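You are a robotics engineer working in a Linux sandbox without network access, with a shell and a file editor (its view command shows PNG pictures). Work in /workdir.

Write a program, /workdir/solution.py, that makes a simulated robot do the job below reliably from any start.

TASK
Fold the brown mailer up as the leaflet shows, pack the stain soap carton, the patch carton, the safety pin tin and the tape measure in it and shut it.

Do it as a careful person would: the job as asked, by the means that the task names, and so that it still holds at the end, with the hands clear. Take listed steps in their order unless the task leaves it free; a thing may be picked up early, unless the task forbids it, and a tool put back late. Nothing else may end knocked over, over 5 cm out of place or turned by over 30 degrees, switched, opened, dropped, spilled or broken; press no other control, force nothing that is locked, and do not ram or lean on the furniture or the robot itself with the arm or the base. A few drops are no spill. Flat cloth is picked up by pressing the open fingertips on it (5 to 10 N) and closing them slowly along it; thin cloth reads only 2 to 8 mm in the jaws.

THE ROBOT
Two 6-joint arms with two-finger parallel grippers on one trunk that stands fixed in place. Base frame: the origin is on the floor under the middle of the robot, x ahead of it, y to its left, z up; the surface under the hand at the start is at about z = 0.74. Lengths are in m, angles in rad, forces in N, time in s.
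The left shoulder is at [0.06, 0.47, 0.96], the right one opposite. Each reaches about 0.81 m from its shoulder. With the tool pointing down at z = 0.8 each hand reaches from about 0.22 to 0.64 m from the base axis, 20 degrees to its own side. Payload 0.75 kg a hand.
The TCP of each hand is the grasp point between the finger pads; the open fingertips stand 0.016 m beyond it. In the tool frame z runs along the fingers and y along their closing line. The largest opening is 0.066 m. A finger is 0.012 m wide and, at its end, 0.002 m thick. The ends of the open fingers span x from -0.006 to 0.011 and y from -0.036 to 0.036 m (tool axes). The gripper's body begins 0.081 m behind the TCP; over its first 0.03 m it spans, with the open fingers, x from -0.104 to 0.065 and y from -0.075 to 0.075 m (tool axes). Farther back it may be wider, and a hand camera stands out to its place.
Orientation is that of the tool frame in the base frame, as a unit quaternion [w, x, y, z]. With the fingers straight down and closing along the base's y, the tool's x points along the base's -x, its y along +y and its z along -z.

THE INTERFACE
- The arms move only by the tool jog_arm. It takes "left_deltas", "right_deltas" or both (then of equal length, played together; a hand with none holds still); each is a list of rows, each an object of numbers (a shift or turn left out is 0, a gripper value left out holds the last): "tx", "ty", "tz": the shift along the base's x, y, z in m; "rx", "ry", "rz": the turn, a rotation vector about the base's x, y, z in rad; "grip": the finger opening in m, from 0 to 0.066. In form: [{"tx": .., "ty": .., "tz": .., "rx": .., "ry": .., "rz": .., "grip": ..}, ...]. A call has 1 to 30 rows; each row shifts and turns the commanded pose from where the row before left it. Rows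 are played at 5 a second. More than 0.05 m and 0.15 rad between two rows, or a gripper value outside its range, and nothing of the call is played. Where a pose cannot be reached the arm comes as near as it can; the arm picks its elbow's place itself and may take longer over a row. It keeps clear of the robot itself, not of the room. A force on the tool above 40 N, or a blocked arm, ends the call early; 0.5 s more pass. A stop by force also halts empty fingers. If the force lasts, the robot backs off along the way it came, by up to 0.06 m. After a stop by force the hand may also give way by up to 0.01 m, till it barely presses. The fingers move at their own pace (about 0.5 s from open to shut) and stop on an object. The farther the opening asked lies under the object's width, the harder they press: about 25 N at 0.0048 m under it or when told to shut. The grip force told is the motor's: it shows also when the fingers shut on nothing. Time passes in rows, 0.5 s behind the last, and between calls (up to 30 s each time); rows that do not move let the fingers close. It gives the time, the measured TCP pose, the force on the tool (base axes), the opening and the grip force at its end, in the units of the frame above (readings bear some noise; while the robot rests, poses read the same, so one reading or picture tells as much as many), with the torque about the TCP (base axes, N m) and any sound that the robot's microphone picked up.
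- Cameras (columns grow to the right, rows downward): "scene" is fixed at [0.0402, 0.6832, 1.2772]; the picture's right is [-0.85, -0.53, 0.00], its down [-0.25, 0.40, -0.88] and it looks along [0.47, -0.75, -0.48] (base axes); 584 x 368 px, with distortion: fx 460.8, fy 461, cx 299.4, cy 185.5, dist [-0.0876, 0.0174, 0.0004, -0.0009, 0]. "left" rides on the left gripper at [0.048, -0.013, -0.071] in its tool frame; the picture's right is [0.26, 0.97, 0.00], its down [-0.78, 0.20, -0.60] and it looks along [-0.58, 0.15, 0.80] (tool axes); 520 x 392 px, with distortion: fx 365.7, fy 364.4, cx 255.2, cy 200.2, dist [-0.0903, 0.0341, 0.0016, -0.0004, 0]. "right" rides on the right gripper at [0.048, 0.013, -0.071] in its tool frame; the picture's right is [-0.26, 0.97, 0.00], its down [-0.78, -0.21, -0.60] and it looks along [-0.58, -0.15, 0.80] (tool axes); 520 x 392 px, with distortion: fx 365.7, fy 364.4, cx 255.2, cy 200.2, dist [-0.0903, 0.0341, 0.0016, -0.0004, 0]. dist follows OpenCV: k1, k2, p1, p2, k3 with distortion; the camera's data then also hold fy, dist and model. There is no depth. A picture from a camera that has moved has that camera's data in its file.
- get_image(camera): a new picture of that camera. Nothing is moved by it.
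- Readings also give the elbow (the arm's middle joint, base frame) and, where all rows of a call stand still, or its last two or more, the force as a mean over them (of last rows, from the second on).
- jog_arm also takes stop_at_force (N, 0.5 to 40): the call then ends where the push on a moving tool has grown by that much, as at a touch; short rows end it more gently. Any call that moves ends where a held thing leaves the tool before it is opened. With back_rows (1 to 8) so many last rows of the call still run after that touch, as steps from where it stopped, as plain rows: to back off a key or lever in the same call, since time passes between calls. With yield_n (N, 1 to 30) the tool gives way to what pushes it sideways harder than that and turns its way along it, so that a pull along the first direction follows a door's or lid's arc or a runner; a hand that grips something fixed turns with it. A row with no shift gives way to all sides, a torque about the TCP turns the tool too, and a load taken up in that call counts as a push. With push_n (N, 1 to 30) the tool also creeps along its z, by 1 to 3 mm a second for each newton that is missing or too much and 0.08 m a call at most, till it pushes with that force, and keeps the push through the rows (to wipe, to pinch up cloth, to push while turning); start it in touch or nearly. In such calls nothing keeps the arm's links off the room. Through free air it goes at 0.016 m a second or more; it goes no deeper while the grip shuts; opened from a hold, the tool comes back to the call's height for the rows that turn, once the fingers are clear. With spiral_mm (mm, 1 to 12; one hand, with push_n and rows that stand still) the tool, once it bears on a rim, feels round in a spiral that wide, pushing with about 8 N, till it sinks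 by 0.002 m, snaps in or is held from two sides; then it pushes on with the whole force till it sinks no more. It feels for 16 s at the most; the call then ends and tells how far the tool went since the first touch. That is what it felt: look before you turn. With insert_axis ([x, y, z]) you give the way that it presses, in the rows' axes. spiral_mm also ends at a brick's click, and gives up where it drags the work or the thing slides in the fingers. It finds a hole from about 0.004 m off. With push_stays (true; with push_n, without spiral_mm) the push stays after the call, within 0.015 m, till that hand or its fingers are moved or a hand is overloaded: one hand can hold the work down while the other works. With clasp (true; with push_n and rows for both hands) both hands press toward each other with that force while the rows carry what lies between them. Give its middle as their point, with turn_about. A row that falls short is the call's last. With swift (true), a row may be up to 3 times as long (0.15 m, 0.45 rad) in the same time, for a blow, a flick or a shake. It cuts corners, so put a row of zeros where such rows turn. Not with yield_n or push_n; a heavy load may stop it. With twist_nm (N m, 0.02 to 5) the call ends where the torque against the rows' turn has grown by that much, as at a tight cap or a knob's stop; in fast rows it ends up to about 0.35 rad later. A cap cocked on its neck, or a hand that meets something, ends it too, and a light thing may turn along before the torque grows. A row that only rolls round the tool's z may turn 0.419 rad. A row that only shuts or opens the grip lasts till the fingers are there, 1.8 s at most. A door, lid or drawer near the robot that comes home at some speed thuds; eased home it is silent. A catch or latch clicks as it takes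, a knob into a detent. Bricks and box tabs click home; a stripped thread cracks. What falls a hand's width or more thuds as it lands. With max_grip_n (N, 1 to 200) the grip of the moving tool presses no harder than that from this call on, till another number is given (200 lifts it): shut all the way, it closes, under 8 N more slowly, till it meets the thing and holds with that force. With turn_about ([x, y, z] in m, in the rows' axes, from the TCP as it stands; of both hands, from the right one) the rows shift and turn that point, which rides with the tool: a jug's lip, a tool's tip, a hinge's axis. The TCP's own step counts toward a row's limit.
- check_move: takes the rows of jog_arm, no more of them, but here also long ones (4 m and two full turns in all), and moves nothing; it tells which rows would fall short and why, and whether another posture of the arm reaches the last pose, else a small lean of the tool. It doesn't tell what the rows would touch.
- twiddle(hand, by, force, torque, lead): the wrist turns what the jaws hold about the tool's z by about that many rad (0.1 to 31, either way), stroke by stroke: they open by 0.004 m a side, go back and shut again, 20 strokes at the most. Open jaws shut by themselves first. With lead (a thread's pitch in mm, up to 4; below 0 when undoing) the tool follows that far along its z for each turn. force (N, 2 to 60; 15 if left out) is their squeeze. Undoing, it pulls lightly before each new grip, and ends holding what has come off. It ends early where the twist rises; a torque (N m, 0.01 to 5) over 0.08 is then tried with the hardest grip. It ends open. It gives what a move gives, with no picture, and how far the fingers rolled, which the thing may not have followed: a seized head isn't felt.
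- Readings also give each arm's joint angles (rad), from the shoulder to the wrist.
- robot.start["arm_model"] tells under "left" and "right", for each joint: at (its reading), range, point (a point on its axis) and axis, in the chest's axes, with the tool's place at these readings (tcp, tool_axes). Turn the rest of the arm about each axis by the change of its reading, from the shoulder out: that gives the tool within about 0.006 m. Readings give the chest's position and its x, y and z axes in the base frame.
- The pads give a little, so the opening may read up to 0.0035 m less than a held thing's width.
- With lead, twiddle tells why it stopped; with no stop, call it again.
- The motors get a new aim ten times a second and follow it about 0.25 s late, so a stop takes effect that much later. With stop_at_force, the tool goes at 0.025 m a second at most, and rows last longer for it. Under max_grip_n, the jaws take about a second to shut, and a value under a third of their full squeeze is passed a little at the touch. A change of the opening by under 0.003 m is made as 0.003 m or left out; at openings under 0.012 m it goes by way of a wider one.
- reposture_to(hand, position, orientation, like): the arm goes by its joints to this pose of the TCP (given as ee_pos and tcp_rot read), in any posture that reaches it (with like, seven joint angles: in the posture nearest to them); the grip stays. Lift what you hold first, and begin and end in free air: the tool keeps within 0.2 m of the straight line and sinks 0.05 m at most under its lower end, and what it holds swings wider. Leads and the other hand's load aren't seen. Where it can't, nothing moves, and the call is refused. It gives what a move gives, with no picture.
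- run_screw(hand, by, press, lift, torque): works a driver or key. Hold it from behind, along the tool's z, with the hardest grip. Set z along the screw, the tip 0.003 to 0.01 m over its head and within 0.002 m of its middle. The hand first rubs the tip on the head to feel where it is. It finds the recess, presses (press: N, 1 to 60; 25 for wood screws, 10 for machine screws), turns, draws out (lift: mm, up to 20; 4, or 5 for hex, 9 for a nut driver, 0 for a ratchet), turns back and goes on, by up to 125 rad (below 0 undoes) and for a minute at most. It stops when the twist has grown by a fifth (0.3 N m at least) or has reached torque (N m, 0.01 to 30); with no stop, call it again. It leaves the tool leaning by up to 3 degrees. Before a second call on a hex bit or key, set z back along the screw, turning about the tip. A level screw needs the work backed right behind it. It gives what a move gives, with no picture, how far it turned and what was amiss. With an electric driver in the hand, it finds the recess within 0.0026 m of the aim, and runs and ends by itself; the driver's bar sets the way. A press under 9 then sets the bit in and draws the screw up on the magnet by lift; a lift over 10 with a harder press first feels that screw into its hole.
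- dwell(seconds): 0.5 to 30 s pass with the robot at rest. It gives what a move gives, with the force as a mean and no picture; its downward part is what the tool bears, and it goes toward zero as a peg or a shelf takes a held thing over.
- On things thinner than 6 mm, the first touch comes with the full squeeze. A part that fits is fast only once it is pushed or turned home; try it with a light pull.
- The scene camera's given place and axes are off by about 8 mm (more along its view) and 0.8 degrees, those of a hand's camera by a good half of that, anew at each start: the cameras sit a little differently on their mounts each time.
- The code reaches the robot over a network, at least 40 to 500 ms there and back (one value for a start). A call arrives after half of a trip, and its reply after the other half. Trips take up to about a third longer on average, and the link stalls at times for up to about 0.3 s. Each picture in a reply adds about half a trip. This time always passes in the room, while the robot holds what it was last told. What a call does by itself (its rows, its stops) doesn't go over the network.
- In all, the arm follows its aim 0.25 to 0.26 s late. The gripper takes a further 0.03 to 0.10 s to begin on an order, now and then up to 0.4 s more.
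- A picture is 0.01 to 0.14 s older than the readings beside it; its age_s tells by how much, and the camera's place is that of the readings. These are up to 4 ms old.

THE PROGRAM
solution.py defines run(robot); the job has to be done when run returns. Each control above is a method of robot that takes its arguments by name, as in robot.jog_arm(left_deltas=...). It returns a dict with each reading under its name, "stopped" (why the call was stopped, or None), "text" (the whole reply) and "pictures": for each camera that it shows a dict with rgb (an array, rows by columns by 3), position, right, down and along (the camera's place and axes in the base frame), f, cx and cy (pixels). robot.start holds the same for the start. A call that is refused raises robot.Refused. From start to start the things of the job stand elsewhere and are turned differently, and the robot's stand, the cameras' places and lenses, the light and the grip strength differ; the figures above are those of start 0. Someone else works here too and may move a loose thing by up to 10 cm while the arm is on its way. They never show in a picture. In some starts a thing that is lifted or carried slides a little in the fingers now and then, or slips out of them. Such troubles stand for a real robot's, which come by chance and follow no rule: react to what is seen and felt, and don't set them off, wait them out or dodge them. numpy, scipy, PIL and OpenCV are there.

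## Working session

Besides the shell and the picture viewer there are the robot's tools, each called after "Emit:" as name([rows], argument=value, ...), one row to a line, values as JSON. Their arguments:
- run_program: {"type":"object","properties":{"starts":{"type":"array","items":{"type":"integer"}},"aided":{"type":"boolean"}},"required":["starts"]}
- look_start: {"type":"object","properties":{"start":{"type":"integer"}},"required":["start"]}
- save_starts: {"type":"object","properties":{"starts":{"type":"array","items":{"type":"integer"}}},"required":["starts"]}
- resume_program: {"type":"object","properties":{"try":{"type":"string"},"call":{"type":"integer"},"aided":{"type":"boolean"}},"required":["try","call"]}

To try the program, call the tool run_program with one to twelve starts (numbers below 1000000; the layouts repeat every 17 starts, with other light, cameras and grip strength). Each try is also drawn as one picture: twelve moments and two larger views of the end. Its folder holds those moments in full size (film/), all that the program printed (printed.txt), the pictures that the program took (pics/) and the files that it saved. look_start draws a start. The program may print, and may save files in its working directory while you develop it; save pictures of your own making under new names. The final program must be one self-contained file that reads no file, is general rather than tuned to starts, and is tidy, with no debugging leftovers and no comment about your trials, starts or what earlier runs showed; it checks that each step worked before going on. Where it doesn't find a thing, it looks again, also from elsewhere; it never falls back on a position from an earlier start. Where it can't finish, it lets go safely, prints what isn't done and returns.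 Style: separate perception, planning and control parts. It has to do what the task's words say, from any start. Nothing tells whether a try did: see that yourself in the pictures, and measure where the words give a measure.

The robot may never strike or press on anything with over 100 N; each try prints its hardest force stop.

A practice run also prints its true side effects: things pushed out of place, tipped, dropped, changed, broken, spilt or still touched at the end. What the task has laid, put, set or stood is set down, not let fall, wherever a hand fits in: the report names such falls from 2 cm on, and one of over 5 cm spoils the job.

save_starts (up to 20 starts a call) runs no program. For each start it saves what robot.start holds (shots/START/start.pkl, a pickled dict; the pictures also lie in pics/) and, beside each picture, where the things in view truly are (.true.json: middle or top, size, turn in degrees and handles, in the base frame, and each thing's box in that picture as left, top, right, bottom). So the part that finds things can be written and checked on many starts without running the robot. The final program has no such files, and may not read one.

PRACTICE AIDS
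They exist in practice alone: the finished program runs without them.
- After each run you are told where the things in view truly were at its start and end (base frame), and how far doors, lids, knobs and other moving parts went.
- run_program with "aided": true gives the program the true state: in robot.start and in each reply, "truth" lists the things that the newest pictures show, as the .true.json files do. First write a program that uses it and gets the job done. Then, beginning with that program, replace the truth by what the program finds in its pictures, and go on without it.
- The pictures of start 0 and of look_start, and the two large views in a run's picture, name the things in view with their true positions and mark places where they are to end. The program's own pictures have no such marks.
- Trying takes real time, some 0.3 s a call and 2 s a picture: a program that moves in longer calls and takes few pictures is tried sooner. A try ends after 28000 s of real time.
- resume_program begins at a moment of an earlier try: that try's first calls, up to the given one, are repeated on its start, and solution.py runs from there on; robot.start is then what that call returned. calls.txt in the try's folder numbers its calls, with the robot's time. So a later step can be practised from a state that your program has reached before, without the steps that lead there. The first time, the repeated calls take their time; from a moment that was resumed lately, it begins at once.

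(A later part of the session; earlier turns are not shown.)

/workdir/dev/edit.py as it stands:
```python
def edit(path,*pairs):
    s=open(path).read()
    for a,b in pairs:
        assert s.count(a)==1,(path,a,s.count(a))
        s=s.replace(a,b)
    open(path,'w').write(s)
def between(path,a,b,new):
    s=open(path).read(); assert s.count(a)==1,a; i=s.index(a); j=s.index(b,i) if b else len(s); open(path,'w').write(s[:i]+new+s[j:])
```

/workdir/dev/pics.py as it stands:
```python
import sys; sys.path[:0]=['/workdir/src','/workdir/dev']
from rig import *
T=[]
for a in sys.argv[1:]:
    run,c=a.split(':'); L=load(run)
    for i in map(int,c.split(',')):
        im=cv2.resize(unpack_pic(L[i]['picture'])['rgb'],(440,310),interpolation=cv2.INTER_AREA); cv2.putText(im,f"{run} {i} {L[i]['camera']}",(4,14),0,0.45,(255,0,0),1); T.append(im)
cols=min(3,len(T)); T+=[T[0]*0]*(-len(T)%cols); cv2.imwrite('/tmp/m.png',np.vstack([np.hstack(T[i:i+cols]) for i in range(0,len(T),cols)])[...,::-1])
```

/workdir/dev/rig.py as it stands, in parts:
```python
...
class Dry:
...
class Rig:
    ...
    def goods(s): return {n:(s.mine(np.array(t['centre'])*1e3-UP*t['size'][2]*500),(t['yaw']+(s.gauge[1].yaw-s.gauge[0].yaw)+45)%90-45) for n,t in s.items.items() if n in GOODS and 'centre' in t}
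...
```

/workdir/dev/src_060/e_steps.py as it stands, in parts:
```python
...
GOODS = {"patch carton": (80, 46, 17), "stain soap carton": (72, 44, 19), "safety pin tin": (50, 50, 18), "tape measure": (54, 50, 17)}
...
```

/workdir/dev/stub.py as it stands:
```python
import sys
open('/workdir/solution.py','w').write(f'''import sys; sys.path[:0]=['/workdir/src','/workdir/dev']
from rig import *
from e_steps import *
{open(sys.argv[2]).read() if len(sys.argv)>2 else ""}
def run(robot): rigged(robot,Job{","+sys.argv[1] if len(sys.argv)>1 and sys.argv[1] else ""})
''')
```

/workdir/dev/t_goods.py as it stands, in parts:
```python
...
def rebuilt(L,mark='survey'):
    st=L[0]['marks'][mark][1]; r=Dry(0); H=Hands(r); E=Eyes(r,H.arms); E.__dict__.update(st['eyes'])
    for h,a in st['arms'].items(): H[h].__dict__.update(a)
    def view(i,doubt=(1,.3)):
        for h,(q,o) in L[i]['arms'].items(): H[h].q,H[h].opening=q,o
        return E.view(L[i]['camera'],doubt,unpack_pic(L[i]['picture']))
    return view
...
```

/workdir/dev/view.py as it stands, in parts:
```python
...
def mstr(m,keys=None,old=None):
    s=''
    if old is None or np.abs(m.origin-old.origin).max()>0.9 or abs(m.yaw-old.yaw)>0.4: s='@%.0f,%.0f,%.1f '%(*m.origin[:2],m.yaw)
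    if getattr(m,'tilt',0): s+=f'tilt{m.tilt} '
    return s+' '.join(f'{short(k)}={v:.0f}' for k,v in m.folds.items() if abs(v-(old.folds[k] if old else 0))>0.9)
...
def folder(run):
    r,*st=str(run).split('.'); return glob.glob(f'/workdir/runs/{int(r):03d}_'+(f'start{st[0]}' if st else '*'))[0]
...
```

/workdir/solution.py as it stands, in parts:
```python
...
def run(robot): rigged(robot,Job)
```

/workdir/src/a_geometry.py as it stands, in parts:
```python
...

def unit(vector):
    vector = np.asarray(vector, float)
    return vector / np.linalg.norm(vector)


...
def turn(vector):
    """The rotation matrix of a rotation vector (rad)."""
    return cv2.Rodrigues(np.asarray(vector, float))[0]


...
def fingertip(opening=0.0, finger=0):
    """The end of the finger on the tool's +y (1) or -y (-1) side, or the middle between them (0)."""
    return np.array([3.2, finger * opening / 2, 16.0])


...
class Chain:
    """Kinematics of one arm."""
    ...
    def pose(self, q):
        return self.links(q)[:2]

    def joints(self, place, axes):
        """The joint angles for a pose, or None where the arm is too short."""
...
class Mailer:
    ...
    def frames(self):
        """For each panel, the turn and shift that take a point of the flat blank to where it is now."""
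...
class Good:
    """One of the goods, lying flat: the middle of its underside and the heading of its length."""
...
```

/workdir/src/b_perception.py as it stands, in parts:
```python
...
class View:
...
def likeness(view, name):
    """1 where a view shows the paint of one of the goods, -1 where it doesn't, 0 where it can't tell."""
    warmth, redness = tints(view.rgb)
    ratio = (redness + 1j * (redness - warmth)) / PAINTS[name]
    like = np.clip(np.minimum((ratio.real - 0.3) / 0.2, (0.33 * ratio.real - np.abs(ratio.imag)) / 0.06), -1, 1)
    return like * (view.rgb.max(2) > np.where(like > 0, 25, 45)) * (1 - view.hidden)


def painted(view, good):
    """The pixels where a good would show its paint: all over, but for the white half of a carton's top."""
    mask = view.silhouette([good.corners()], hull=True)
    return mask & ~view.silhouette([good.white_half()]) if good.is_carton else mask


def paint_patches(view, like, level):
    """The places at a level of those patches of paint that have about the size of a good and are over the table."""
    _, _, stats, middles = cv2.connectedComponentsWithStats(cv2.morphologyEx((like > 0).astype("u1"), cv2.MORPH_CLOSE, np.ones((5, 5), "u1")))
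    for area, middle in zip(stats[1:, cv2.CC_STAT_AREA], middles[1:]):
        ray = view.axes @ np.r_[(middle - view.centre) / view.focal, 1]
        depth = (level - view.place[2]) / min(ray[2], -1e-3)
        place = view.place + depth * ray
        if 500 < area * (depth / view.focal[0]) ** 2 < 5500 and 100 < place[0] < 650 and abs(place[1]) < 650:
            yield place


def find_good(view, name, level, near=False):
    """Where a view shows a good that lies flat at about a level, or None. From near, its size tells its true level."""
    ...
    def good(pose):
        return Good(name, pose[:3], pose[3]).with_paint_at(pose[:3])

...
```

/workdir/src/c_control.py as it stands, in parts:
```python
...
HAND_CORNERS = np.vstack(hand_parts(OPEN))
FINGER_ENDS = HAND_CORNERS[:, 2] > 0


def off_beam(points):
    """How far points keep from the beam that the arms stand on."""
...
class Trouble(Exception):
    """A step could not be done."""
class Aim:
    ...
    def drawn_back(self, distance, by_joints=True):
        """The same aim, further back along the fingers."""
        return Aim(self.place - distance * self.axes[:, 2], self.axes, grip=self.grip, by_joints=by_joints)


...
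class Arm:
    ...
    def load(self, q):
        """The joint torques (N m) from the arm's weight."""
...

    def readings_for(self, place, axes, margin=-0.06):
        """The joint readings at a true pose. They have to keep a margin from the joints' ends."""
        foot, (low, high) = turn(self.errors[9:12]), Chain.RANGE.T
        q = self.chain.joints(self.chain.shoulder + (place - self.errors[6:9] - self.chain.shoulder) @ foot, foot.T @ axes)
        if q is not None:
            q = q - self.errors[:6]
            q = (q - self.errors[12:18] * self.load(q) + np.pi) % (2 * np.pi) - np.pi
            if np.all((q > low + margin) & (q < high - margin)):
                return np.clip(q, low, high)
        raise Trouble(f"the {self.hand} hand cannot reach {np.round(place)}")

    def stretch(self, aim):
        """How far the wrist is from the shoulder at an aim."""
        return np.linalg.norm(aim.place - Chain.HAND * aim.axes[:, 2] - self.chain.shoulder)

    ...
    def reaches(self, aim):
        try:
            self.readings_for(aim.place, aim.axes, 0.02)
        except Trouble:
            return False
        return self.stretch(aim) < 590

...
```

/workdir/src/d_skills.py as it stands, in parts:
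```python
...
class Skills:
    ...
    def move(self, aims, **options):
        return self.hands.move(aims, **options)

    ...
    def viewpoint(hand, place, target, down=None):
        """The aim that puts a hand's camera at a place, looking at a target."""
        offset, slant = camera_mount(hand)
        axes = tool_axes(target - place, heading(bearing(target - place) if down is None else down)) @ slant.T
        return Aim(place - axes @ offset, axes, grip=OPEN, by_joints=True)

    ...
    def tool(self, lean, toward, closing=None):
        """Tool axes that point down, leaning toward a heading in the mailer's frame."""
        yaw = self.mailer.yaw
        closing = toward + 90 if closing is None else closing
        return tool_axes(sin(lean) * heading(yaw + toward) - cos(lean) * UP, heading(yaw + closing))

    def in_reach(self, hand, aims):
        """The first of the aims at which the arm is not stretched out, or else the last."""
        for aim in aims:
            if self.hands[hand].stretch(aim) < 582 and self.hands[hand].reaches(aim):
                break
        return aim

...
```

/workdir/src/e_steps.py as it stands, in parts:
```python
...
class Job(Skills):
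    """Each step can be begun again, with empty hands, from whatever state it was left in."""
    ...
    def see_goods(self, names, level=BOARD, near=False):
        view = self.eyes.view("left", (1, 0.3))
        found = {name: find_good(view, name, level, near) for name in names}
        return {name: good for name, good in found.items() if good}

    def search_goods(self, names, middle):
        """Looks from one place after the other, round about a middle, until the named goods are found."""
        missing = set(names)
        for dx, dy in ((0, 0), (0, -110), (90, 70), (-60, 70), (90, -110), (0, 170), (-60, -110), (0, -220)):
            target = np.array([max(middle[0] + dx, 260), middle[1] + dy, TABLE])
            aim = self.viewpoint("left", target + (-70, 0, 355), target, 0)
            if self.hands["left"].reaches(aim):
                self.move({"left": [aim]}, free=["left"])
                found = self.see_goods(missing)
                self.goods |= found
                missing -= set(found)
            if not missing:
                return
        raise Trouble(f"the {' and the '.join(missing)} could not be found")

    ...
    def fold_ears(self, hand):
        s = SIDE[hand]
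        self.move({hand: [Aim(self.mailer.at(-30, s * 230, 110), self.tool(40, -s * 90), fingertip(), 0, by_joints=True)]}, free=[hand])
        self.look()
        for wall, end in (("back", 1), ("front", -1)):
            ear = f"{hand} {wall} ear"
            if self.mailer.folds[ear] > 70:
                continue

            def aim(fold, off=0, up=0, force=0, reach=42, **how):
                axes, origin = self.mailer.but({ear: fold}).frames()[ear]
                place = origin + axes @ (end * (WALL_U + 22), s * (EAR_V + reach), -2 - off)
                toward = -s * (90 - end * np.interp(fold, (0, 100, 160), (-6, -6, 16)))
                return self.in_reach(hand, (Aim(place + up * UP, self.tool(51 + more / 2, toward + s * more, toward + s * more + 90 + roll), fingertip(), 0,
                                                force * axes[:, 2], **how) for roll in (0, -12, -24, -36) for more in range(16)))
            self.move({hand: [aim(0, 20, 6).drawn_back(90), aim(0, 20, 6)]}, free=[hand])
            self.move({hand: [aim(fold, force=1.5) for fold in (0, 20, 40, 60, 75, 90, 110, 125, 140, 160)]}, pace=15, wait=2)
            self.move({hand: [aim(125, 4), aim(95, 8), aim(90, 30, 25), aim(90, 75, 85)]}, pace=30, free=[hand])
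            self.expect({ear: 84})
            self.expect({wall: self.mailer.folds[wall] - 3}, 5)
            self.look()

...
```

Emit:
run_program(starts=[18,44], aided=true)

```text
start 18: the program ran to its end; ended at 726 s after 419 calls; force stops 0; side effects: none; picture: runs/079_start18/film.png
truly, at the start (base frame, m): brown mailer middle [0.269, -0.055, 0.741], turned -84.0 degrees; stain soap carton middle [0.253, 0.332, 0.757], turned 0.0 degrees; brown mailer inside top [0.273, -0.055, 0.743], turned -84.0 degrees; patch carton middle [0.375, 0.248, 0.756], turned 0.0 degrees; safety pin tin middle [0.253, 0.248, 0.757], turned -90.0 degrees; tape measure middle [0.377, 0.332, 0.756], turned 0.0 degrees; brown mailer right inner wall middle [0.292, -0.258, 0.741], turned to 0.0 degrees (shut 90.0, open 0.0); goods board middle [0.315, 0.29, 0.744], turned -90.0 degrees; brown mailer right wall top middle [0.288, -0.224, 0.741], turned to 0.0 degrees (shut 90.0, open 0.0); brown mailer left inner wall middle [0.246, 0.148, 0.741], turned to 0.0 degrees (shut 90.0, open 0.0); brown mailer right back ear middle [0.38, -0.173, 0.741], turned to 0.0 degrees (shut 90.0, open 0.0); brown mailer right outer wall middle [0.284, -0.189, 0.741], turned to 0.0 degrees (shut 90.0, open 0.0); brown mailer left wall top middle [0.25, 0.113, 0.741], turned to 0.0 degrees (shut 90.0, open 0.0); brown mailer left back ear middle [0.351, 0.085, 0.741], turned to 0.0 degrees (shut 90.0, open 0.0); brown mailer left outer wall middle [0.254, 0.079, 0.741], turned to 0.0 degrees (shut 90.0, open 0.0); brown mailer right lid wing middle [0.477, -0.148, 0.741], turned to 0.0 degrees (shut 90.0, open 0.0)
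truly, at the end (base frame, m): brown mailer right wall top middle [0.35, -0.142, 0.805], turned to 81.5 degrees (shut 90.0, open 0.0); brown mailer left wall top middle [0.357, 0.059, 0.805], turned to 80.5 degrees (shut 90.0, open 0.0); brown mailer right outer wall middle [0.35, -0.145, 0.773], turned to 89.6 degrees (shut 90.0, open 0.0); brown mailer right lid wing middle [0.35, -0.134, 0.779], turned to 89.0 degrees (shut 90.0, open 0.0); brown mailer left outer wall middle [0.357, 0.062, 0.773], turned to 89.6 degrees (shut 90.0, open 0.0); brown mailer right inner wall middle [0.35, -0.138, 0.774], turned to 97.8 degrees (shut 90.0, open 0.0); goods board middle [0.315, 0.29, 0.744], turned -90.0 degrees; brown mailer left lid wing middle [0.356, 0.051, 0.779], turned to 89.0 degrees (shut 90.0, open 0.0); brown mailer left inner wall middle [0.356, 0.055, 0.775], turned to 98.8 degrees (shut 90.0, open 0.0); brown mailer lid middle [0.354, -0.041, 0.802], turned to 91.0 degrees (shut 90.0, open 0.0); brown mailer front wall middle [0.286, -0.039, 0.773], turned to 89.2 degrees (shut 90.0, open 0.0); brown mailer tuck flap middle [0.289, -0.039, 0.772], turned to 88.6 degrees (shut 90.0, open 0.0); brown mailer back wall middle [0.419, -0.044, 0.773], turned to 91.1 degrees (shut 90.0, open 0.0)
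truly, parts that move: brown mailer right inner wall turns from 90 (shut) to 0 (open) degrees: 0 at the start, 0 to 109.8 on the way, 97.8 at the end; brown mailer right wall top turns from 90 (shut) to 0 (open) degrees: 0 at the start, -1.6 to 97.9 on the way, 81.5 at the end; brown mailer left inner wall turns from 90 (shut) to 0 (open) degrees: 0 at the start, 0 to 108.9 on the way, 98.8 at the end; brown mailer right back ear turns from 90 (shut) to 0 (open) degrees: 0 at the start, -1.1 to 156.1 on the way, 89.6 at the end; brown mailer right outer wall turns from 90 (shut) to 0 (open) degrees: 0 at the start, -0.1 to 90.4 on the way, 89.6 at the end; brown mailer left wall top turns from 90 (shut) to 0 (open) degrees: 0 at the start, -2 to 98.3 on the way, 80.5 at the end; brown mailer left back ear turns from 90 (shut) to 0 (open) degrees: 0 at the start, -10.8 to 146.8 on the way, 89.6 at the end; brown mailer left outer wall turns from 90 (shut) to 0 (open) degrees: 0 at the start, -0.1 to 90.4 on the way, 89.6 at the end
Trying to pack the patch carton: stopped in row 7 (left hand): the held thing left the tool; the commanded pose is now the measured one
Trying to pack the safety pin tin: stopped in row 8 (left hand): the held thing left the tool; the commanded pose is now the measured one
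The mailer is folded, packed and shut.
done

start 44: the program ran to its end; ended at 297 s after 198 calls; force stops 0; side effects: none; picture: runs/079_start44/film.png
truly, at the start (base frame, m): brown mailer middle [0.287, -0.244, 0.741], turned -102.0 degrees; stain soap carton middle [0.303, 0.132, 0.757], turned 0.0 degrees; brown mailer inside top [0.291, -0.244, 0.743], turned -102.0 degrees; patch carton middle [0.425, 0.048, 0.756], turned 0.0 degrees; safety pin tin middle [0.303, 0.048, 0.757], turned -90.0 degrees; tape measure middle [0.427, 0.132, 0.756], turned 0.0 degrees; goods board middle [0.365, 0.09, 0.744], turned -90.0 degrees; brown mailer left inner wall middle [0.33, -0.044, 0.741], turned to 0.0 degrees (shut 90.0, open 0.0); brown mailer left wall top middle [0.323, -0.078, 0.741], turned to 0.0 degrees (shut 90.0, open 0.0); brown mailer left front ear middle [0.22, -0.096, 0.741], turned to -0.0 degrees (shut 90.0, open 0.0); brown mailer left outer wall middle [0.316, -0.112, 0.741], turned to 0.0 degrees (shut 90.0, open 0.0); brown mailer front wall middle [0.192, -0.223, 0.741], turned to 0.0 degrees (shut 90.0, open 0.0); brown mailer left back ear middle [0.409, -0.137, 0.741], turned to 0.0 degrees (shut 90.0, open 0.0); brown mailer back wall middle [0.383, -0.264, 0.741], turned to -0.0 degrees (shut 90.0, open 0.0); brown mailer right outer wall middle [0.259, -0.376, 0.741], turned to 0.0 degrees (shut 90.0, open 0.0); brown mailer left lid wing middle [0.503, -0.172, 0.741], turned to 0.0 degrees (shut 90.0, open 0.0)
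truly, at the end (base frame, m): brown mailer middle [0.375, -0.239, 0.741], turned -87.0 degrees; stain soap carton middle [0.303, 0.132, 0.757], turned 0.0 degrees; brown mailer inside top [0.379, -0.239, 0.743], turned -87.0 degrees; patch carton middle [0.425, 0.048, 0.756], turned 0.0 degrees; safety pin tin middle [0.303, 0.048, 0.757], turned -90.0 degrees; tape measure middle [0.427, 0.132, 0.756], turned 0.0 degrees; goods board middle [0.365, 0.09, 0.744], turned -90.0 degrees; brown mailer left inner wall middle [0.364, -0.036, 0.75], turned to 16.9 degrees (shut 90.0, open 0.0); brown mailer right inner wall middle [0.385, -0.441, 0.751], turned to 18.6 degrees (shut 90.0, open 0.0); brown mailer left lid wing middle [0.479, -0.118, 0.863], turned to 1.0 degrees (shut 90.0, open 0.0); brown mailer right lid wing middle [0.491, -0.349, 0.863], turned to -0.2 degrees (shut 90.0, open 0.0); brown mailer left wall top middle [0.366, -0.069, 0.742], turned to -0.6 degrees (shut 90.0, open 0.0); brown mailer right wall top middle [0.384, -0.409, 0.742], turned to -0.3 degrees (shut 90.0, open 0.0); brown mailer right front ear middle [0.307, -0.373, 0.771], turned to -1.1 degrees (shut 90.0, open 0.0); brown mailer left front ear middle [0.291, -0.113, 0.77], turned to -5.1 degrees (shut 90.0, open 0.0); brown mailer left back ear middle [0.446, -0.105, 0.77], turned to -1.0 degrees (shut 90.0, open 0.0)
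truly, parts that move: brown mailer left inner wall turns from 90 (shut) to 0 (open) degrees: 0 at the start, 0 to 45.3 on the way, 16.9 at the end; brown mailer left wall top turns from 90 (shut) to 0 (open) degrees: 0 at the start, -0.6 to 1.1 on the way, -0.6 at the end; brown mailer left front ear turns from 90 (shut) to 0 (open) degrees: -0 at the start, -18 to 0.6 on the way, -5.1 at the end; brown mailer left outer wall turns from 90 (shut) to 0 (open) degrees: 0 at the start, -0.1 to 0.3 on the way, 0.1 at the end; brown mailer front wall turns from 90 (shut) to 0 (open) degrees: 0 at the start, 0 to 136.2 on the way, 75 at the end; brown mailer left back ear turns from 90 (shut) to 0 (open) degrees: 0 at the start, -12.3 to 1.3 on the way, -1 at the end; brown mailer back wall turns from 90 (shut) to 0 (open) degrees: -0 at the start, -0 to 79.8 on the way, 69.1 at the end; brown mailer right outer wall turns from 90 (shut) to 0 (open) degrees: 0 at the start, -0.1 to 0 on the way, 0 at the end
Trying to fold in the right ears: the right hand cannot reach [ 282. -431.  798.]
Trying to fold in the right ears: the right hand cannot reach [ 281. -431.  798.]
Trying to fold in the right ears: the right hand cannot reach [ 280. -431.  798.]
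Trying to fold in the right ears: the right hand cannot reach [ 279. -432.  799.]
Not done: fold in the right ears, fold in the left ears, roll over the right wall, roll over the left wall, pack the patch carton, pack the tape measure, pack the safety pin tin, pack the stain soap carton, shut the mailer.
done
```

```bash
cd /workdir && grep -v "look\|let_go" runs/079_start44/trace.txt | sed -n '/== overfold_front/,$p' | cut -c1-150 | head -12; grep gauge runs/079_start44/trace.txt; cat > /tmp/ear2.py <<'EOF'
import sys; sys.path[:0]=['/workdir/src','/workdir/dev']
from rig import *
from e_steps import *
L=load('79.44'); st=L[0]['marks']['overfold_front_wall'][1]
job=Job(Dry(10)); job.mailer=[e['look'][2] for e in L if 'look' in e][-1]; a=job.hands['right']; a.errors=st['arms']['right']['errors']; print(mstr(job.mailer), a.errors[:6]/DEG)
ear='right front ear'; s=-1; end=-1
for roll in (0,-12,-24,-36):
  for more in (0,8,15):
    axes,origin=job.mailer.but({ear:0}).frames()[ear]
    place=origin+axes@(end*(WALL_U+22),s*(EAR_V+42),-22); toward=-s*(90-end*-6)
    A=Aim(place+6*UP,job.tool(51+more/2,toward+s*more,toward+s*more+90+roll),fingertip())
    for B in (A,A.drawn_back(90)):
        q=a.chain.joints(B.place,B.axes); print(roll,more,np.round(B.place),np.round(q,2).tolist(),round(a.stretch(B)),a.reaches(B),end=' | ')
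    print()
EOF
python /tmp/ear2.py; sed -n '/== close_left_side/,/== pack_stain/p' runs/079_start18/trace.txt | grep -v "let_go\|look" | cut -c1-130
```

```text
== overfold_front_wall: call 131 t=205 @386,-238,2.4 F=76 B=77 L=1 lbe=-1 lo=1 li=15 lw=2 rbe=-1 ro=1 ri=18 rw=-4
132 fold_ears R -35,-203,117 F-3,1,0 o0  
133 fold_ears R -30,-229,109 e0,1,-1 F-3,2,1 o0  
137 fold_ears R 96,-138,22 e1,4,-1 F2,-1,1 o0  
138 fold_ears R 57,-65,27 e3,-3,1 F3,-2,-3 o0  
139 fold_ears R 30,-180,117 e-0,-2,-0 F-1,1,-3 o0  
142 TROUBLE the right hand cannot reach [ 282. -431.  798.]
154 hold_base L 34,84,4 e1,0,1 F4,-5,16 o26  
155 fold_ears R -26,-231,111 e4,-1,1 F-0,0,2 o0  
158 TROUBLE the right hand cannot reach [ 281. -431.  798.]
170 hold_base L 32,84,4 e-1,-0,1 F1,-3,17 o26  
171 fold_ears R -29,-231,111 e1,-1,1 F1,-1,2 o0  
gauge [6.4 3.1 0. ]
@381,-238,2.7 F=76 B=69 L=2 lfe=-3 lbe=-1 lo=1 lt=-1 li=15 lw=2 rbe=81 ro=3 rt=-3 ri=15 [-0.7 -0.1  0.4  2.7 -1.4  5. ]
0 0 [ 293. -395.  776.] [-0.34, 0.48, 2.51, 1.18, 0.94, -2.96] 245 False | 0 0 [ 289. -464.  832.] [-0.6, 0.29, 2.43, 0.82, 1.15, -2.74] 266 True | 
0 8 [ 291. -395.  775.] [-0.41, 0.53, 2.57, 1.33, 0.97, -3.09] 228 False | 0 8 [ 277. -468.  826.] [-0.71, 0.32, 2.51, 0.91, 1.13, -2.84] 244 True | 
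0 15 [ 290. -396.  774.] [-0.46, 0.58, 2.62, 1.47, 1.01, 3.07] 213 True | 0 15 [ 265. -468.  821.] [-0.81, 0.36, 2.58, 0.99, 1.12, -2.95] 223 True | 
-12 0 [ 293. -395.  776.] [-0.34, 0.48, 2.51, 1.18, 0.94, -2.83] 245 True | -12 0 [ 289. -464.  832.] [-0.6, 0.29, 2.43, 0.82, 1.15, -2.61] 266 True | 
-12 8 [ 292. -395.  775.] [-0.41, 0.53, 2.57, 1.33, 0.97, -2.96] 228 False | -12 8 [ 277. -468.  826.] [-0.71, 0.32, 2.51, 0.91, 1.14, -2.72] 244 True | 
-12 15 [ 290. -396.  774.] [-0.46, 0.58, 2.62, 1.47, 1.01, -3.1] 213 False | -12 15 [ 266. -469.  821.] [-0.81, 0.36, 2.58, 0.99, 1.12, -2.84] 224 True | 
-24 0 [ 294. -395.  776.] [-0.34, 0.48, 2.5, 1.18, 0.94, -2.69] 245 True | -24 0 [ 290. -465.  832.] [-0.6, 0.29, 2.43, 0.82, 1.15, -2.47] 266 True | 
-24 8 [ 292. -395.  775.] [-0.41, 0.53, 2.56, 1.33, 0.97, -2.83] 229 True | -24 8 [ 277. -468.  826.] [-0.71, 0.32, 2.51, 0.91, 1.14, -2.59] 244 True | 
-24 15 [ 290. -396.  774.] [-0.46, 0.58, 2.62, 1.47, 1.01, -2.98] 213 False | -24 15 [ 266. -469.  821.] [-0.81, 0.36, 2.58, 0.99, 1.12, -2.72] 224 True | 
-36 0 [ 294. -395.  775.] [-0.34, 0.49, 2.5, 1.18, 0.94, -2.53] 246 True | -36 0 [ 290. -465.  832.] [-0.6, 0.29, 2.43, 0.82, 1.15, -2.31] 267 True | 
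-36 8 [ 292. -396.  775.] [-0.41, 0.53, 2.56, 1.33, 0.97, -2.69] 229 True | -36 8 [ 278. -468.  826.] [-0.71, 0.32, 2.51, 0.91, 1.14, -2.44] 245 True | 
-36 15 [ 291. -396.  774.] [-0.46, 0.58, 2.62, 1.47, 1.01, -2.85] 214 True | -36 15 [ 266. -469.  821.] [-0.81, 0.36, 2.58, 0.99, 1.12, -2.58] 224 True | 
== close_left_side: call 256 t=425 @375,-145,0.1 F=89 B=89 L=3 T=-2 lfe=84 lbe=84 lo=89 lt=81 li=99 rfe=89 rbe=89 ro=89 rt=81 ri=9
257 take L -40,214,119 e-0,-1,-1 F3,-5,-0 o24  
258 take L 11,388,87 e2,0,-1 F3,-2,-2 o66  
259   goods pat:383,243,748
260 take L 10,389,39 e1,1,1 F2,0,2 o66  
261   goods pat:385,243,750
262 take L 10,388,15 e-1,-0,-1 F-2,1,2 o45 g6  
263 take L -0,305,103 e39,90,-18 F1,-2,1 o21  stopped in row 7 (left hand): the held thing left the tool; the commanded pose is no
263 TROUBLE stopped in row 7 (left hand): the held thing left the tool; the commanded pose is now the measured one
275 search_good L -60,302,258 e1,-1,1 F-3,4,-2 o66  
276   goods pat:388,236,748
277 take L -38,215,121 e2,-0,1 F0,-1,2 o66  
278 take L 22,378,88 e3,-0,-0 F3,-4,-1 o66  
279   goods pat:387,238,748
280 take L 20,379,40 e2,-1,2 F1,-0,2 o66  
281   goods pat:387,237,748
282 take L 17,379,16 e0,-0,0 F0,0,2 o45 g6  
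283 take L -44,212,120 e-4,-3,0 F-2,4,-0 o45 g6  
284 take_wall R -22,-99,96 e0,2,1 F0,0,2 o24  
288 take_wall R -22,-100,16 e-0,0,2 F-0,-0,3 o24  
289 take_wall R -22,-101,15 e0,-1,2 F-3,-4,8 o9 g20  
290 slide_to R -19,-103,14 e3,-3,2 F-1,-4,6 o9  
295 bring_box R -20,-269,222 e-0,2,-0 F2,2,-0 o66  
296 put L 6,47,109 e0,0,1 F-4,6,-0 o45 g6  
300 put L 4,50,14 e-2,-0,-1 F-1,1,2 o45 g6  
301 put L 5,47,107 e-1,-1,-2 F1,-0,-2 o66  
302   goods pat:359,1,743
== pack_patch: call 302 t=509 @353,-50,-1.8 F=89 B=89 L=7 T=-2 lfe=81 lbe=82 lo=90 lt=81 li=99 rfe=83 rbe=83 ro=88 rt=80 ri=99 rw=
303 take L -38,213,119 e2,-2,-1 F3,-4,-0 o66  
304 take L 23,376,87 e3,-1,-1 F3,-2,-1 o66  
305   goods tap:385,328,748
306 take L 22,378,39 e2,-1,1 F0,-1,2 o66  
307   goods tap:384,328,752 d-2,3,4
308 take L 20,379,16 e0,-0,0 F0,-1,1 o49 g6  
309 take L -41,216,119 e-1,1,-1 F-2,2,-1 o49 g6  
310 put L 29,-44,114 e-3,1,0 F-3,7,0 o49 g6  
314 put L 33,-54,19 e1,-0,0 F-3,6,1 o49 g6  
315 put L 33,-44,113 e1,1,-1 F1,-2,-2 o66  
316   goods tap:383,-106,743
== pack_tape: call 316 t=531 @353,-48,-1.9 F=89 B=89 L=7 T=-2 lfe=80 lbe=82 lo=90 lt=81 li=99 rfe=83 rbe=83 ro=88 rt=79 ri=99 rw=3
317 take L -36,213,119 e4,-2,-1 F3,-3,-1 o66  
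318 take L -101,289,90 e-0,2,2 F3,-3,-1 o66  
319   goods saf:260,244,748
320 take L -103,289,39 e0,0,1 F1,1,1 o66  
321   goods saf:260,244,748
322 take L -102,289,16 e0,1,-0 F0,0,1 o49 g6  
323 take L -40,216,122 e-0,1,2 F1,-1,-0 o28  stopped in row 8 (left hand): the held thing left the tool; the commanded pose is now
323 TROUBLE stopped in row 8 (left hand): the held thing left the tool; the commanded pose is now the measured one
335 search_good L -104,216,258 e0,0,2 F-3,3,-0 o66  
336   goods saf:296,180,748 d0,0,4
337 take L -40,214,121 e0,-1,1 F2,-2,-0 o66  
338 take L -66,227,89 e-3,-1,1 F0,0,2 o66  
339   goods saf:296,181,748 d-0,1,4
340 take L -64,228,40 e-1,-0,2 F1,-1,2 o66  
341   goods saf:295,181,744
342 take L -63,229,11 e1,1,-1 F-1,0,1 o49 g6  
343 take L -42,217,119 e-2,2,-1 F0,-1,-3 o49 g6  
344 put L -25,-44,112 e-2,-0,-1 F-4,7,-1 o49 g6  
348 put L -22,-52,18 e1,1,0 F-3,6,1 o49 g5  
349 put L -24,-42,111 e-0,1,-1 F-0,0,-3 o66  
350   goods saf:326,-103,743
== pack_safety: call 350 t=588 @352,-49,-1.9 F=89 B=89 L=6 T=-2 lfe=80 lbe=81 lo=89 lt=81 li=99 rfe=82 rbe=82 ro=88 rt=76 ri=101 r
351 take L -39,213,121 e1,-2,1 F2,-4,-1 o66  
352 take L -99,373,89 e3,1,1 F1,-3,-1 o66  
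353   goods sta:262,327,748
354 take L -101,373,39 e2,0,1 F1,0,2 o66  
355   goods sta:262,328,748
356 take L -102,374,15 e1,-0,-1 F1,-0,1 o44 g6  
357 take L -41,217,120 e-1,2,0 F-2,3,-2 o44 g6  
358 put L 5,-0,107 e-1,2,-0 F-4,7,-2 o44 g6  
362 put L 6,-5,12 e1,0,0 F1,0,1 o44 g6  
363 put L 6,-3,111 e1,-0,4 F4,-9,0 o66  
364   goods sta:-
365 still_there L 6,-2,131 e1,1,1 F0,-1,-2 o66  
366 search_good L -125,60,255 e-1,-1,-2 F3,-5,-0 o66  
367   goods sta:358,-54,748 d1,0,6
== pack_stain: call 367 t=618 @353,-49,-2.3 F=89 B=88 L=6 T=-2 lfe=80 lbe=80 lo=90 lt=81 li=99 rfe=82 rbe=82 ro=88 rt=76 ri=101 rw
```

```bash
cd /workdir && python - <<'EOF'
import sys; sys.path.insert(0,'dev')
from edit import *
between('src/c_control.py','    def readings_for(','    def stretch(','''    def readings_for(self, place, axes, margin=-LEEWAY):
        """The joint readings at a true pose. They have to keep a margin from the joints' ends. Where the hand's roll
        lies just beyond its end, it is not taken the long way round."""
        foot, (low, high) = turn(self.errors[9:12]), Chain.RANGE.T
        q = self.chain.joints(self.chain.shoulder + (place - self.errors[6:9] - self.chain.shoulder) @ foot, foot.T @ axes)
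        if q is not None:
            q = q - self.errors[:6]
            q = q - self.errors[12:18] * self.load(q)
            near = self.goal[5] + wrapped(q[5] - self.goal[5])
            q[5] = near if abs(near) < high[5] + 0.4 else wrapped(q[5])
            if np.all((q > low + margin) & (q < high - margin)):
                return np.clip(q, low, high)
        raise Trouble(f"the {self.hand} hand cannot reach {np.round(place)}")

''')
edit('src/c_control.py',
('''FINGER_ENDS = HAND_CORNERS[:, 2] > 0
''','''FINGER_ENDS = HAND_CORNERS[:, 2] > 0
# How far each joint may fall short of an aim (rad).
LEEWAY = np.array([0.06, 0.06, 0.06, 0.06, 0.06, 0.25])
'''))
edit('src/a_geometry.py',
('''def unit(vector):''','''def wrapped(radians):
    return (radians + np.pi) % (2 * np.pi) - np.pi


def unit(vector):'''))
edit('src/e_steps.py',('for roll in (0, -12, -24, -36) for more in range(16)','for more in range(16) for roll in (0, -12, -24, -36)'))
EOF
python dev/margins.py 0,4,7,10 | sed 's/^/ /' | cut -c1-100
```

```text
 work 140 l q2 0.02 10
 work 104 l q2 0.05 10
 work 146 r q6 0.28 7
 work 148 r q6 0.31 0
 work 173 r q6 0.03 0
 work 174 r q6 0.07 7
 work 175 r q6 0.29 0
 work 173 l q2 0.02 10
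 work 174 l q2 0.0 10
 work 294 r sing 0.23 7
 work 295 r sing 0.14 10
 work 245 l sing 0.2 7
 work 246 l sing 0.17 7
 work 248 l sing 0.16 0
 work 288 l sing 0.24 10
 work 294 l sing 0.17 0
 work 90 l q2 0.09 10
 work 431 l q6 0.26 4
 work 434 l q6 0.26 4
 work 438 l q6 0.26 4
 work 442 l q6 0.26 4
 work 140 l sing 0.25 10
 work 193 l q2 0.03 10
 work 193 l sing 0.24 10
 work 174 l sing 0.11 10
 work 175 l q2 0.03 10
 work 175 l sing 0.22 10
 work 203 l q2 0.11 10
 work 306 r sing 0.21 10
 work 306 l q2 0.11 10
 work 328 l q2 0.09 10
 work 334 r sing 0.17 10
 work 467 l q2 0.09 10
 work 469 l q2 0.11 10
```

```bash
cd /workdir && python - <<'EOF'
import sys; sys.path.insert(0,'dev')
from edit import *
edit('src/e_steps.py',('for more in range(16) for roll in (0, -12, -24, -36)','for more in range(16) for roll in rolls'),
('''        s = SIDE[hand]
        self.move({hand: [Aim(self.mailer.at(-30, s * 230, 110)''','''        """Closed fingers sweep each ear far round. The right hand rolls about its fingers where its wrist would meet its stop."""
        s, rolls = SIDE[hand], (0, -12, -24, -36) if hand == "right" else (0,)
        self.move({hand: [Aim(self.mailer.at(-30, s * 230, 110)'''))
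EOF
grep "==" runs/079_start44/trace.txt | tail -1 | cut -c1-60; python dev/stub.py "run='79.44',mark='overfold_front_wall'"
```

```text
== overfold_front_wall: call 131 t=205 @386,-238,2.4 F=76 B=
```

Emit:
resume_program(try="079_start44", call=131, aided=true)

```text
start 44: the program ran to its end; ended at 586 s after 255 calls; force stops 0; side effects: none; picture: runs/080_start44/film.png
truly, at the start (base frame, m): brown mailer middle [0.287, -0.244, 0.741], turned -102.0 degrees; stain soap carton middle [0.303, 0.132, 0.757], turned 0.0 degrees; brown mailer inside top [0.291, -0.244, 0.743], turned -102.0 degrees; patch carton middle [0.425, 0.048, 0.756], turned 0.0 degrees; safety pin tin middle [0.303, 0.048, 0.757], turned -90.0 degrees; tape measure middle [0.427, 0.132, 0.756], turned 0.0 degrees; goods board middle [0.365, 0.09, 0.744], turned -90.0 degrees; brown mailer left inner wall middle [0.33, -0.044, 0.741], turned to 0.0 degrees (shut 90.0, open 0.0); brown mailer left wall top middle [0.323, -0.078, 0.741], turned to 0.0 degrees (shut 90.0, open 0.0); brown mailer left front ear middle [0.22, -0.096, 0.741], turned to -0.0 degrees (shut 90.0, open 0.0); brown mailer left outer wall middle [0.316, -0.112, 0.741], turned to 0.0 degrees (shut 90.0, open 0.0); brown mailer front wall middle [0.192, -0.223, 0.741], turned to 0.0 degrees (shut 90.0, open 0.0); brown mailer left back ear middle [0.409, -0.137, 0.741], turned to 0.0 degrees (shut 90.0, open 0.0); brown mailer back wall middle [0.383, -0.264, 0.741], turned to -0.0 degrees (shut 90.0, open 0.0); brown mailer right outer wall middle [0.259, -0.376, 0.741], turned to 0.0 degrees (shut 90.0, open 0.0); brown mailer left lid wing middle [0.503, -0.172, 0.741], turned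 to 0.0 degrees (shut 90.0, open 0.0)
truly, at the end (base frame, m): brown mailer right wall top middle [0.344, -0.206, 0.805], turned to 81.4 degrees (shut 90.0, open 0.0); brown mailer left wall top middle [0.348, -0.005, 0.805], turned to 80.4 degrees (shut 90.0, open 0.0); brown mailer right outer wall middle [0.344, -0.209, 0.773], turned to 89.6 degrees (shut 90.0, open 0.0); goods board middle [0.365, 0.09, 0.744], turned -90.0 degrees; brown mailer right lid wing middle [0.344, -0.198, 0.779], turned to 89.0 degrees (shut 90.0, open 0.0); brown mailer right inner wall middle [0.344, -0.202, 0.774], turned to 97.8 degrees (shut 90.0, open 0.0); brown mailer left outer wall middle [0.348, -0.002, 0.773], turned to 89.6 degrees (shut 90.0, open 0.0); brown mailer left lid wing middle [0.347, -0.013, 0.779], turned to 89.0 degrees (shut 90.0, open 0.0); brown mailer left inner wall middle [0.348, -0.009, 0.775], turned to 98.9 degrees (shut 90.0, open 0.0); brown mailer lid middle [0.346, -0.106, 0.802], turned to 90.9 degrees (shut 90.0, open 0.0); brown mailer front wall middle [0.279, -0.104, 0.773], turned to 89.2 degrees (shut 90.0, open 0.0); brown mailer tuck flap middle [0.282, -0.104, 0.772], turned to 88.7 degrees (shut 90.0, open 0.0); brown mailer back wall middle [0.412, -0.107, 0.773], turned to 91.2 degrees (shut 90.0, open 0.0)
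truly, parts that move: brown mailer left inner wall turns from 90 (shut) to 0 (open) degrees: 0 at the start, 0 to 109.5 on the way, 98.9 at the end; brown mailer left wall top turns from 90 (shut) to 0 (open) degrees: 0 at the start, -1.4 to 98.1 on the way, 80.4 at the end; brown mailer left front ear turns from 90 (shut) to 0 (open) degrees: -0 at the start, -18 to 160.4 on the way, 89.6 at the end; brown mailer left outer wall turns from 90 (shut) to 0 (open) degrees: 0 at the start, -0.1 to 90.4 on the way, 89.6 at the end; brown mailer front wall turns from 90 (shut) to 0 (open) degrees: 0 at the start, 0 to 136.2 on the way, 89.2 at the end; brown mailer left back ear turns from 90 (shut) to 0 (open) degrees: 0 at the start, -12.3 to 158.1 on the way, 89.6 at the end; brown mailer back wall turns from 90 (shut) to 0 (open) degrees: -0 at the start, -0 to 91.2 on the way, 91.2 at the end; brown mailer right outer wall turns from 90 (shut) to 0 (open) degrees: 0 at the start, -0.1 to 90.4 on the way, 89.6 at the end
Trying to pack the stain soap carton: the stain soap carton could not be found
The mailer is folded, packed and shut.
done
```

```bash
cd /workdir && sed -n '/== pack_safety/,/== pack_stain/p' runs/080_start44/trace.txt | grep -v "let_go" | cut -c1-110 | sed -n '8,30p'; python - <<'EOF'
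import re,subprocess
l=[x for x in open('/workdir/runs/080_start44/trace.txt') if 'goods sta:-' in x]
subprocess.run(['python','dev/pics.py','80.44:'+','.join(x.split()[0] for x in l[:2]),'79.18:364'])
EOF
```

```text
310 take L -43,214,120 e-3,-1,0 F0,-0,-2 o44 g5  
311 put L 8,8,110 e1,1,-2 F-5,7,-0 o44 g4  
314   look  [563 0.91] dlfe=-8 dlbe=-8 drfe=-7 drt=-3 drw=3
315 put L 10,-3,20 e3,-0,2 F1,-0,3 o44 g5  
316 put L 6,6,111 e-0,0,-0 F4,-9,-0 o66  
317   goods sta:-
318 still_there L 5,8,130 e-1,1,-0 F1,-0,-2 o66  
319 search_good L -64,164,257 e2,0,0 F5,-6,1 o66  
320   goods sta:-
320 TROUBLE the stain soap carton could not be found
331   look lt=80 rbe=82 rt=76 ri=101 [911 0.98] dL=3 dlfe=-8 dlbe=-9 drfe=-8 drt=-5 dri=3 drw=3
== pack_stain: call 331 t=489 @346,-104,-1.7 F=89 B=89 L=5 T=-2 lfe=81 lbe=81 lo=90 lt=80 li=99 rfe=82 rbe=82 
```

View /tmp/m.png

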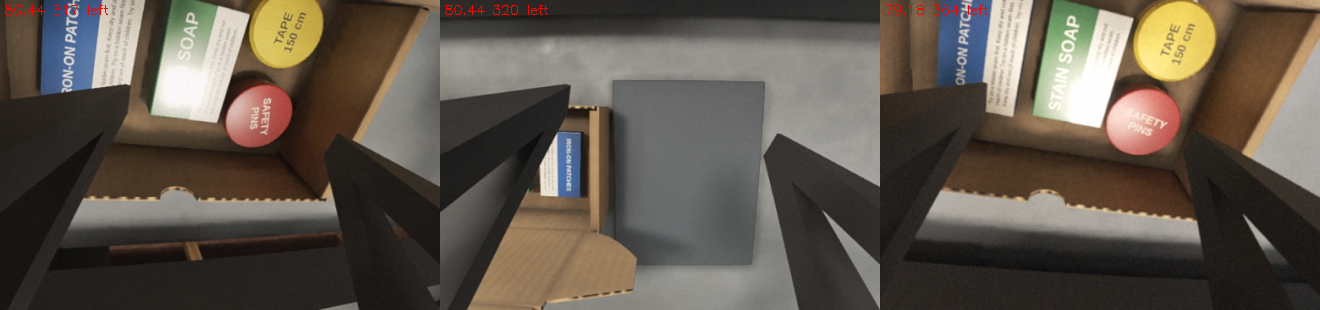

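```bash
cd /workdir && python - <<'EOF'
import sys; sys.path.insert(0,'dev')
from edit import *
edit('src/b_perception.py',
('''def paint_patches(''','''def shows(view, good):
    """Whether a view shows a good's paint where it should be, even if glare or a finger takes away much of it."""
    shown = likeness(view, good.name)[painted(view, good) > 0]
    return np.sum(shown > 0) > max(0.3 * np.sum(shown != 0), 150)


def paint_patches('''))
edit('src/e_steps.py',
('''        found = {name: find_good(view, name, level, near) for name in names}
''','''        found = {name: find_good(view, name, level, near) or name in self.goods and shows(view, self.goods[name]) and self.goods[name] for name in names}
'''),
('''            aim = self.viewpoint("left", target + (-70, 0, 355), target, 0)
''','''            aim = self.in_reach("left", (self.viewpoint("left", target + (-70, aside, 355), target, -aside / 2) for aside in range(0, 200, 30)))
'''))
EOF
cat dev/t_goods.py | head -30
```

```text
import sys; sys.path[:0]=['/workdir/src','/workdir/dev']
from rig import *
def rebuilt(L,mark='survey'):
    st=L[0]['marks'][mark][1]; r=Dry(0); H=Hands(r); E=Eyes(r,H.arms); E.__dict__.update(st['eyes'])
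    for h,a in st['arms'].items(): H[h].__dict__.update(a)
    def view(i,doubt=(1,.3)):
        for h,(q,o) in L[i]['arms'].items(): H[h].q,H[h].opening=q,o
        return E.view(L[i]['camera'],doubt,unpack_pic(L[i]['picture']))
    return view
if __name__=='__main__':
  for a in sys.argv[1:]:
    run,c=a.split(':'); L=load(run); view=rebuilt(L)
    for i in map(int,c.split(',')):
        v=view(i); out=[]; t0=time.time()
        for n,(p,yaw) in L[i]['goods'].items():
            if p[2]>760: continue
            for fl in (False,True):
                g=find_good(v,n,BOARD if p[2]>745 else TABLE+3,fl)
                out.append((n[:3] if not fl else '')+(' -' if g is None else ' %.0f,%.0f,%.0f'%tuple(g.place-p)+('/%.0f'%((g.yaw-yaw+90)%180-90) if g.is_carton else '')))
        print(run,i,*out,'%.1fs'%(time.time()-t0))
```

```bash
cd /workdir && python - <<'EOF'
import sys; sys.path.insert(0,'dev')
from edit import *
between('src/e_steps.py','    def see_goods(','    def search_goods(','''    def see_goods(self, names, level=BOARD, near=False):
        """Those of the named goods that the left camera finds, or at least shows where they were."""
        view = self.eyes.view("left", (1, 0.3))
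        found = {name: find_good(view, name, level, near) for name in names}
        known = {name: good for name, good in self.goods.items() if name in names and shows(view, good)}
        return known | {name: good for name, good in found.items() if good}

''')
EOF
cat > /tmp/sh.py <<'EOF'
import sys; sys.path[:0]=['/workdir/src','/workdir/dev']
from t_goods import *
from e_steps import *
for run in ('80.44','79.18','73.20','73.24','73.25','73.30','73.33'):
    L=load(run); view=rebuilt(L); out=[]
    for l in open(folder(run)+'/trace.txt'):
        if '  goods' in l and len(l.split())<6:
            i=int(l.split()[0]); n=[k for k in GOODS if k[:3]==l.split()[2][:3]][0]; v=view(i); p,yaw=L[i]['goods'][n]
            r=[]
            for d in ((0,0,0),(0,45,0)):
                g=Good(n,p+d,yaw); s=likeness(v,n)[painted(v,g)>0]; r.append(np.sum(s>0)/max(np.sum(s!=0),1))
            out.append('%s%.0f/%.0f%s'%(n[0],100*r[0],100*r[1],'!' if ':-' in l else ''))
    print(run,*out)
job=Job(Dry(0))
for mid in ((350,-110),(350,-50),(260,330),(480,230),(300,50)):
    n=[]
    for dx,dy in ((0, 0), (0, -110), (90, 70), (-60, 70), (90, -110), (0, 170), (-60, -110), (0, -220)):
        t=np.array([max(mid[0]+dx,260),mid[1]+dy,TABLE]); a=[aside for aside in range(0,200,30) if job.hands['left'].reaches(job.viewpoint('left',t+(-70,aside,355),t,-aside/2))]; n.append(a[0] if a else None)
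    print(mid,n)
EOF
python /tmp/sh.py
```

```text
80.44 p86/3 p85/6 p85/5 t99/5 t99/5 t93/3 s77/16 s79/14 s56/2 s86/0 s87/0 s35/0! s0/0!
79.18 p88/6 p86/9 p84/99 p88/6 p86/11 p83/9 t97/9 t96/10 t96/8 s74/6 s91/8 s93/7 s67/5 s90/6 s52/2 s88/7 s85/11 s51/1! s84/0
73.20 p86/8 p86/14 p82/9 t97/5 t95/6 t95/6 s80/4 s90/5 s64/2 s84/0 s81/0 s70/0
73.24 p86/7 p88/11 p85/9 t96/6 t96/5 t94/6 s86/6 s91/10 s68/2 s84/0 s83/3 s61/0! s82/0
73.25 p84/6 p84/8 p85/7 t98/4 t97/4 t93/3 s76/3 s89/4 s55/3 s84/0 s81/0 s65/0
73.30 p91/6 p91/8 p88/9 t98/6 t96/6 t96/6 s79/5 s92/8 s65/3 s90/3 s89/3 s62/0! s87/0
73.33 p90/5 p89/10 p86/6 t100/6 t99/6 t100/7 t100/6 t100/6 t95/6 s91/13 s92/16 s60/3 s89/4 s88/6 s72/1
(350, -110) [180, None, 180, 90, None, 0, None, None]
(350, -50) [150, None, 120, 0, None, 0, None, None]
(260, 330) [0, 0, 0, 0, 0, 0, 0, 0]
(480, 230) [0, 90, 90, 0, 150, 0, 0, 150]
(300, 50) [0, 120, 0, 0, 150, 0, 90, None]
```

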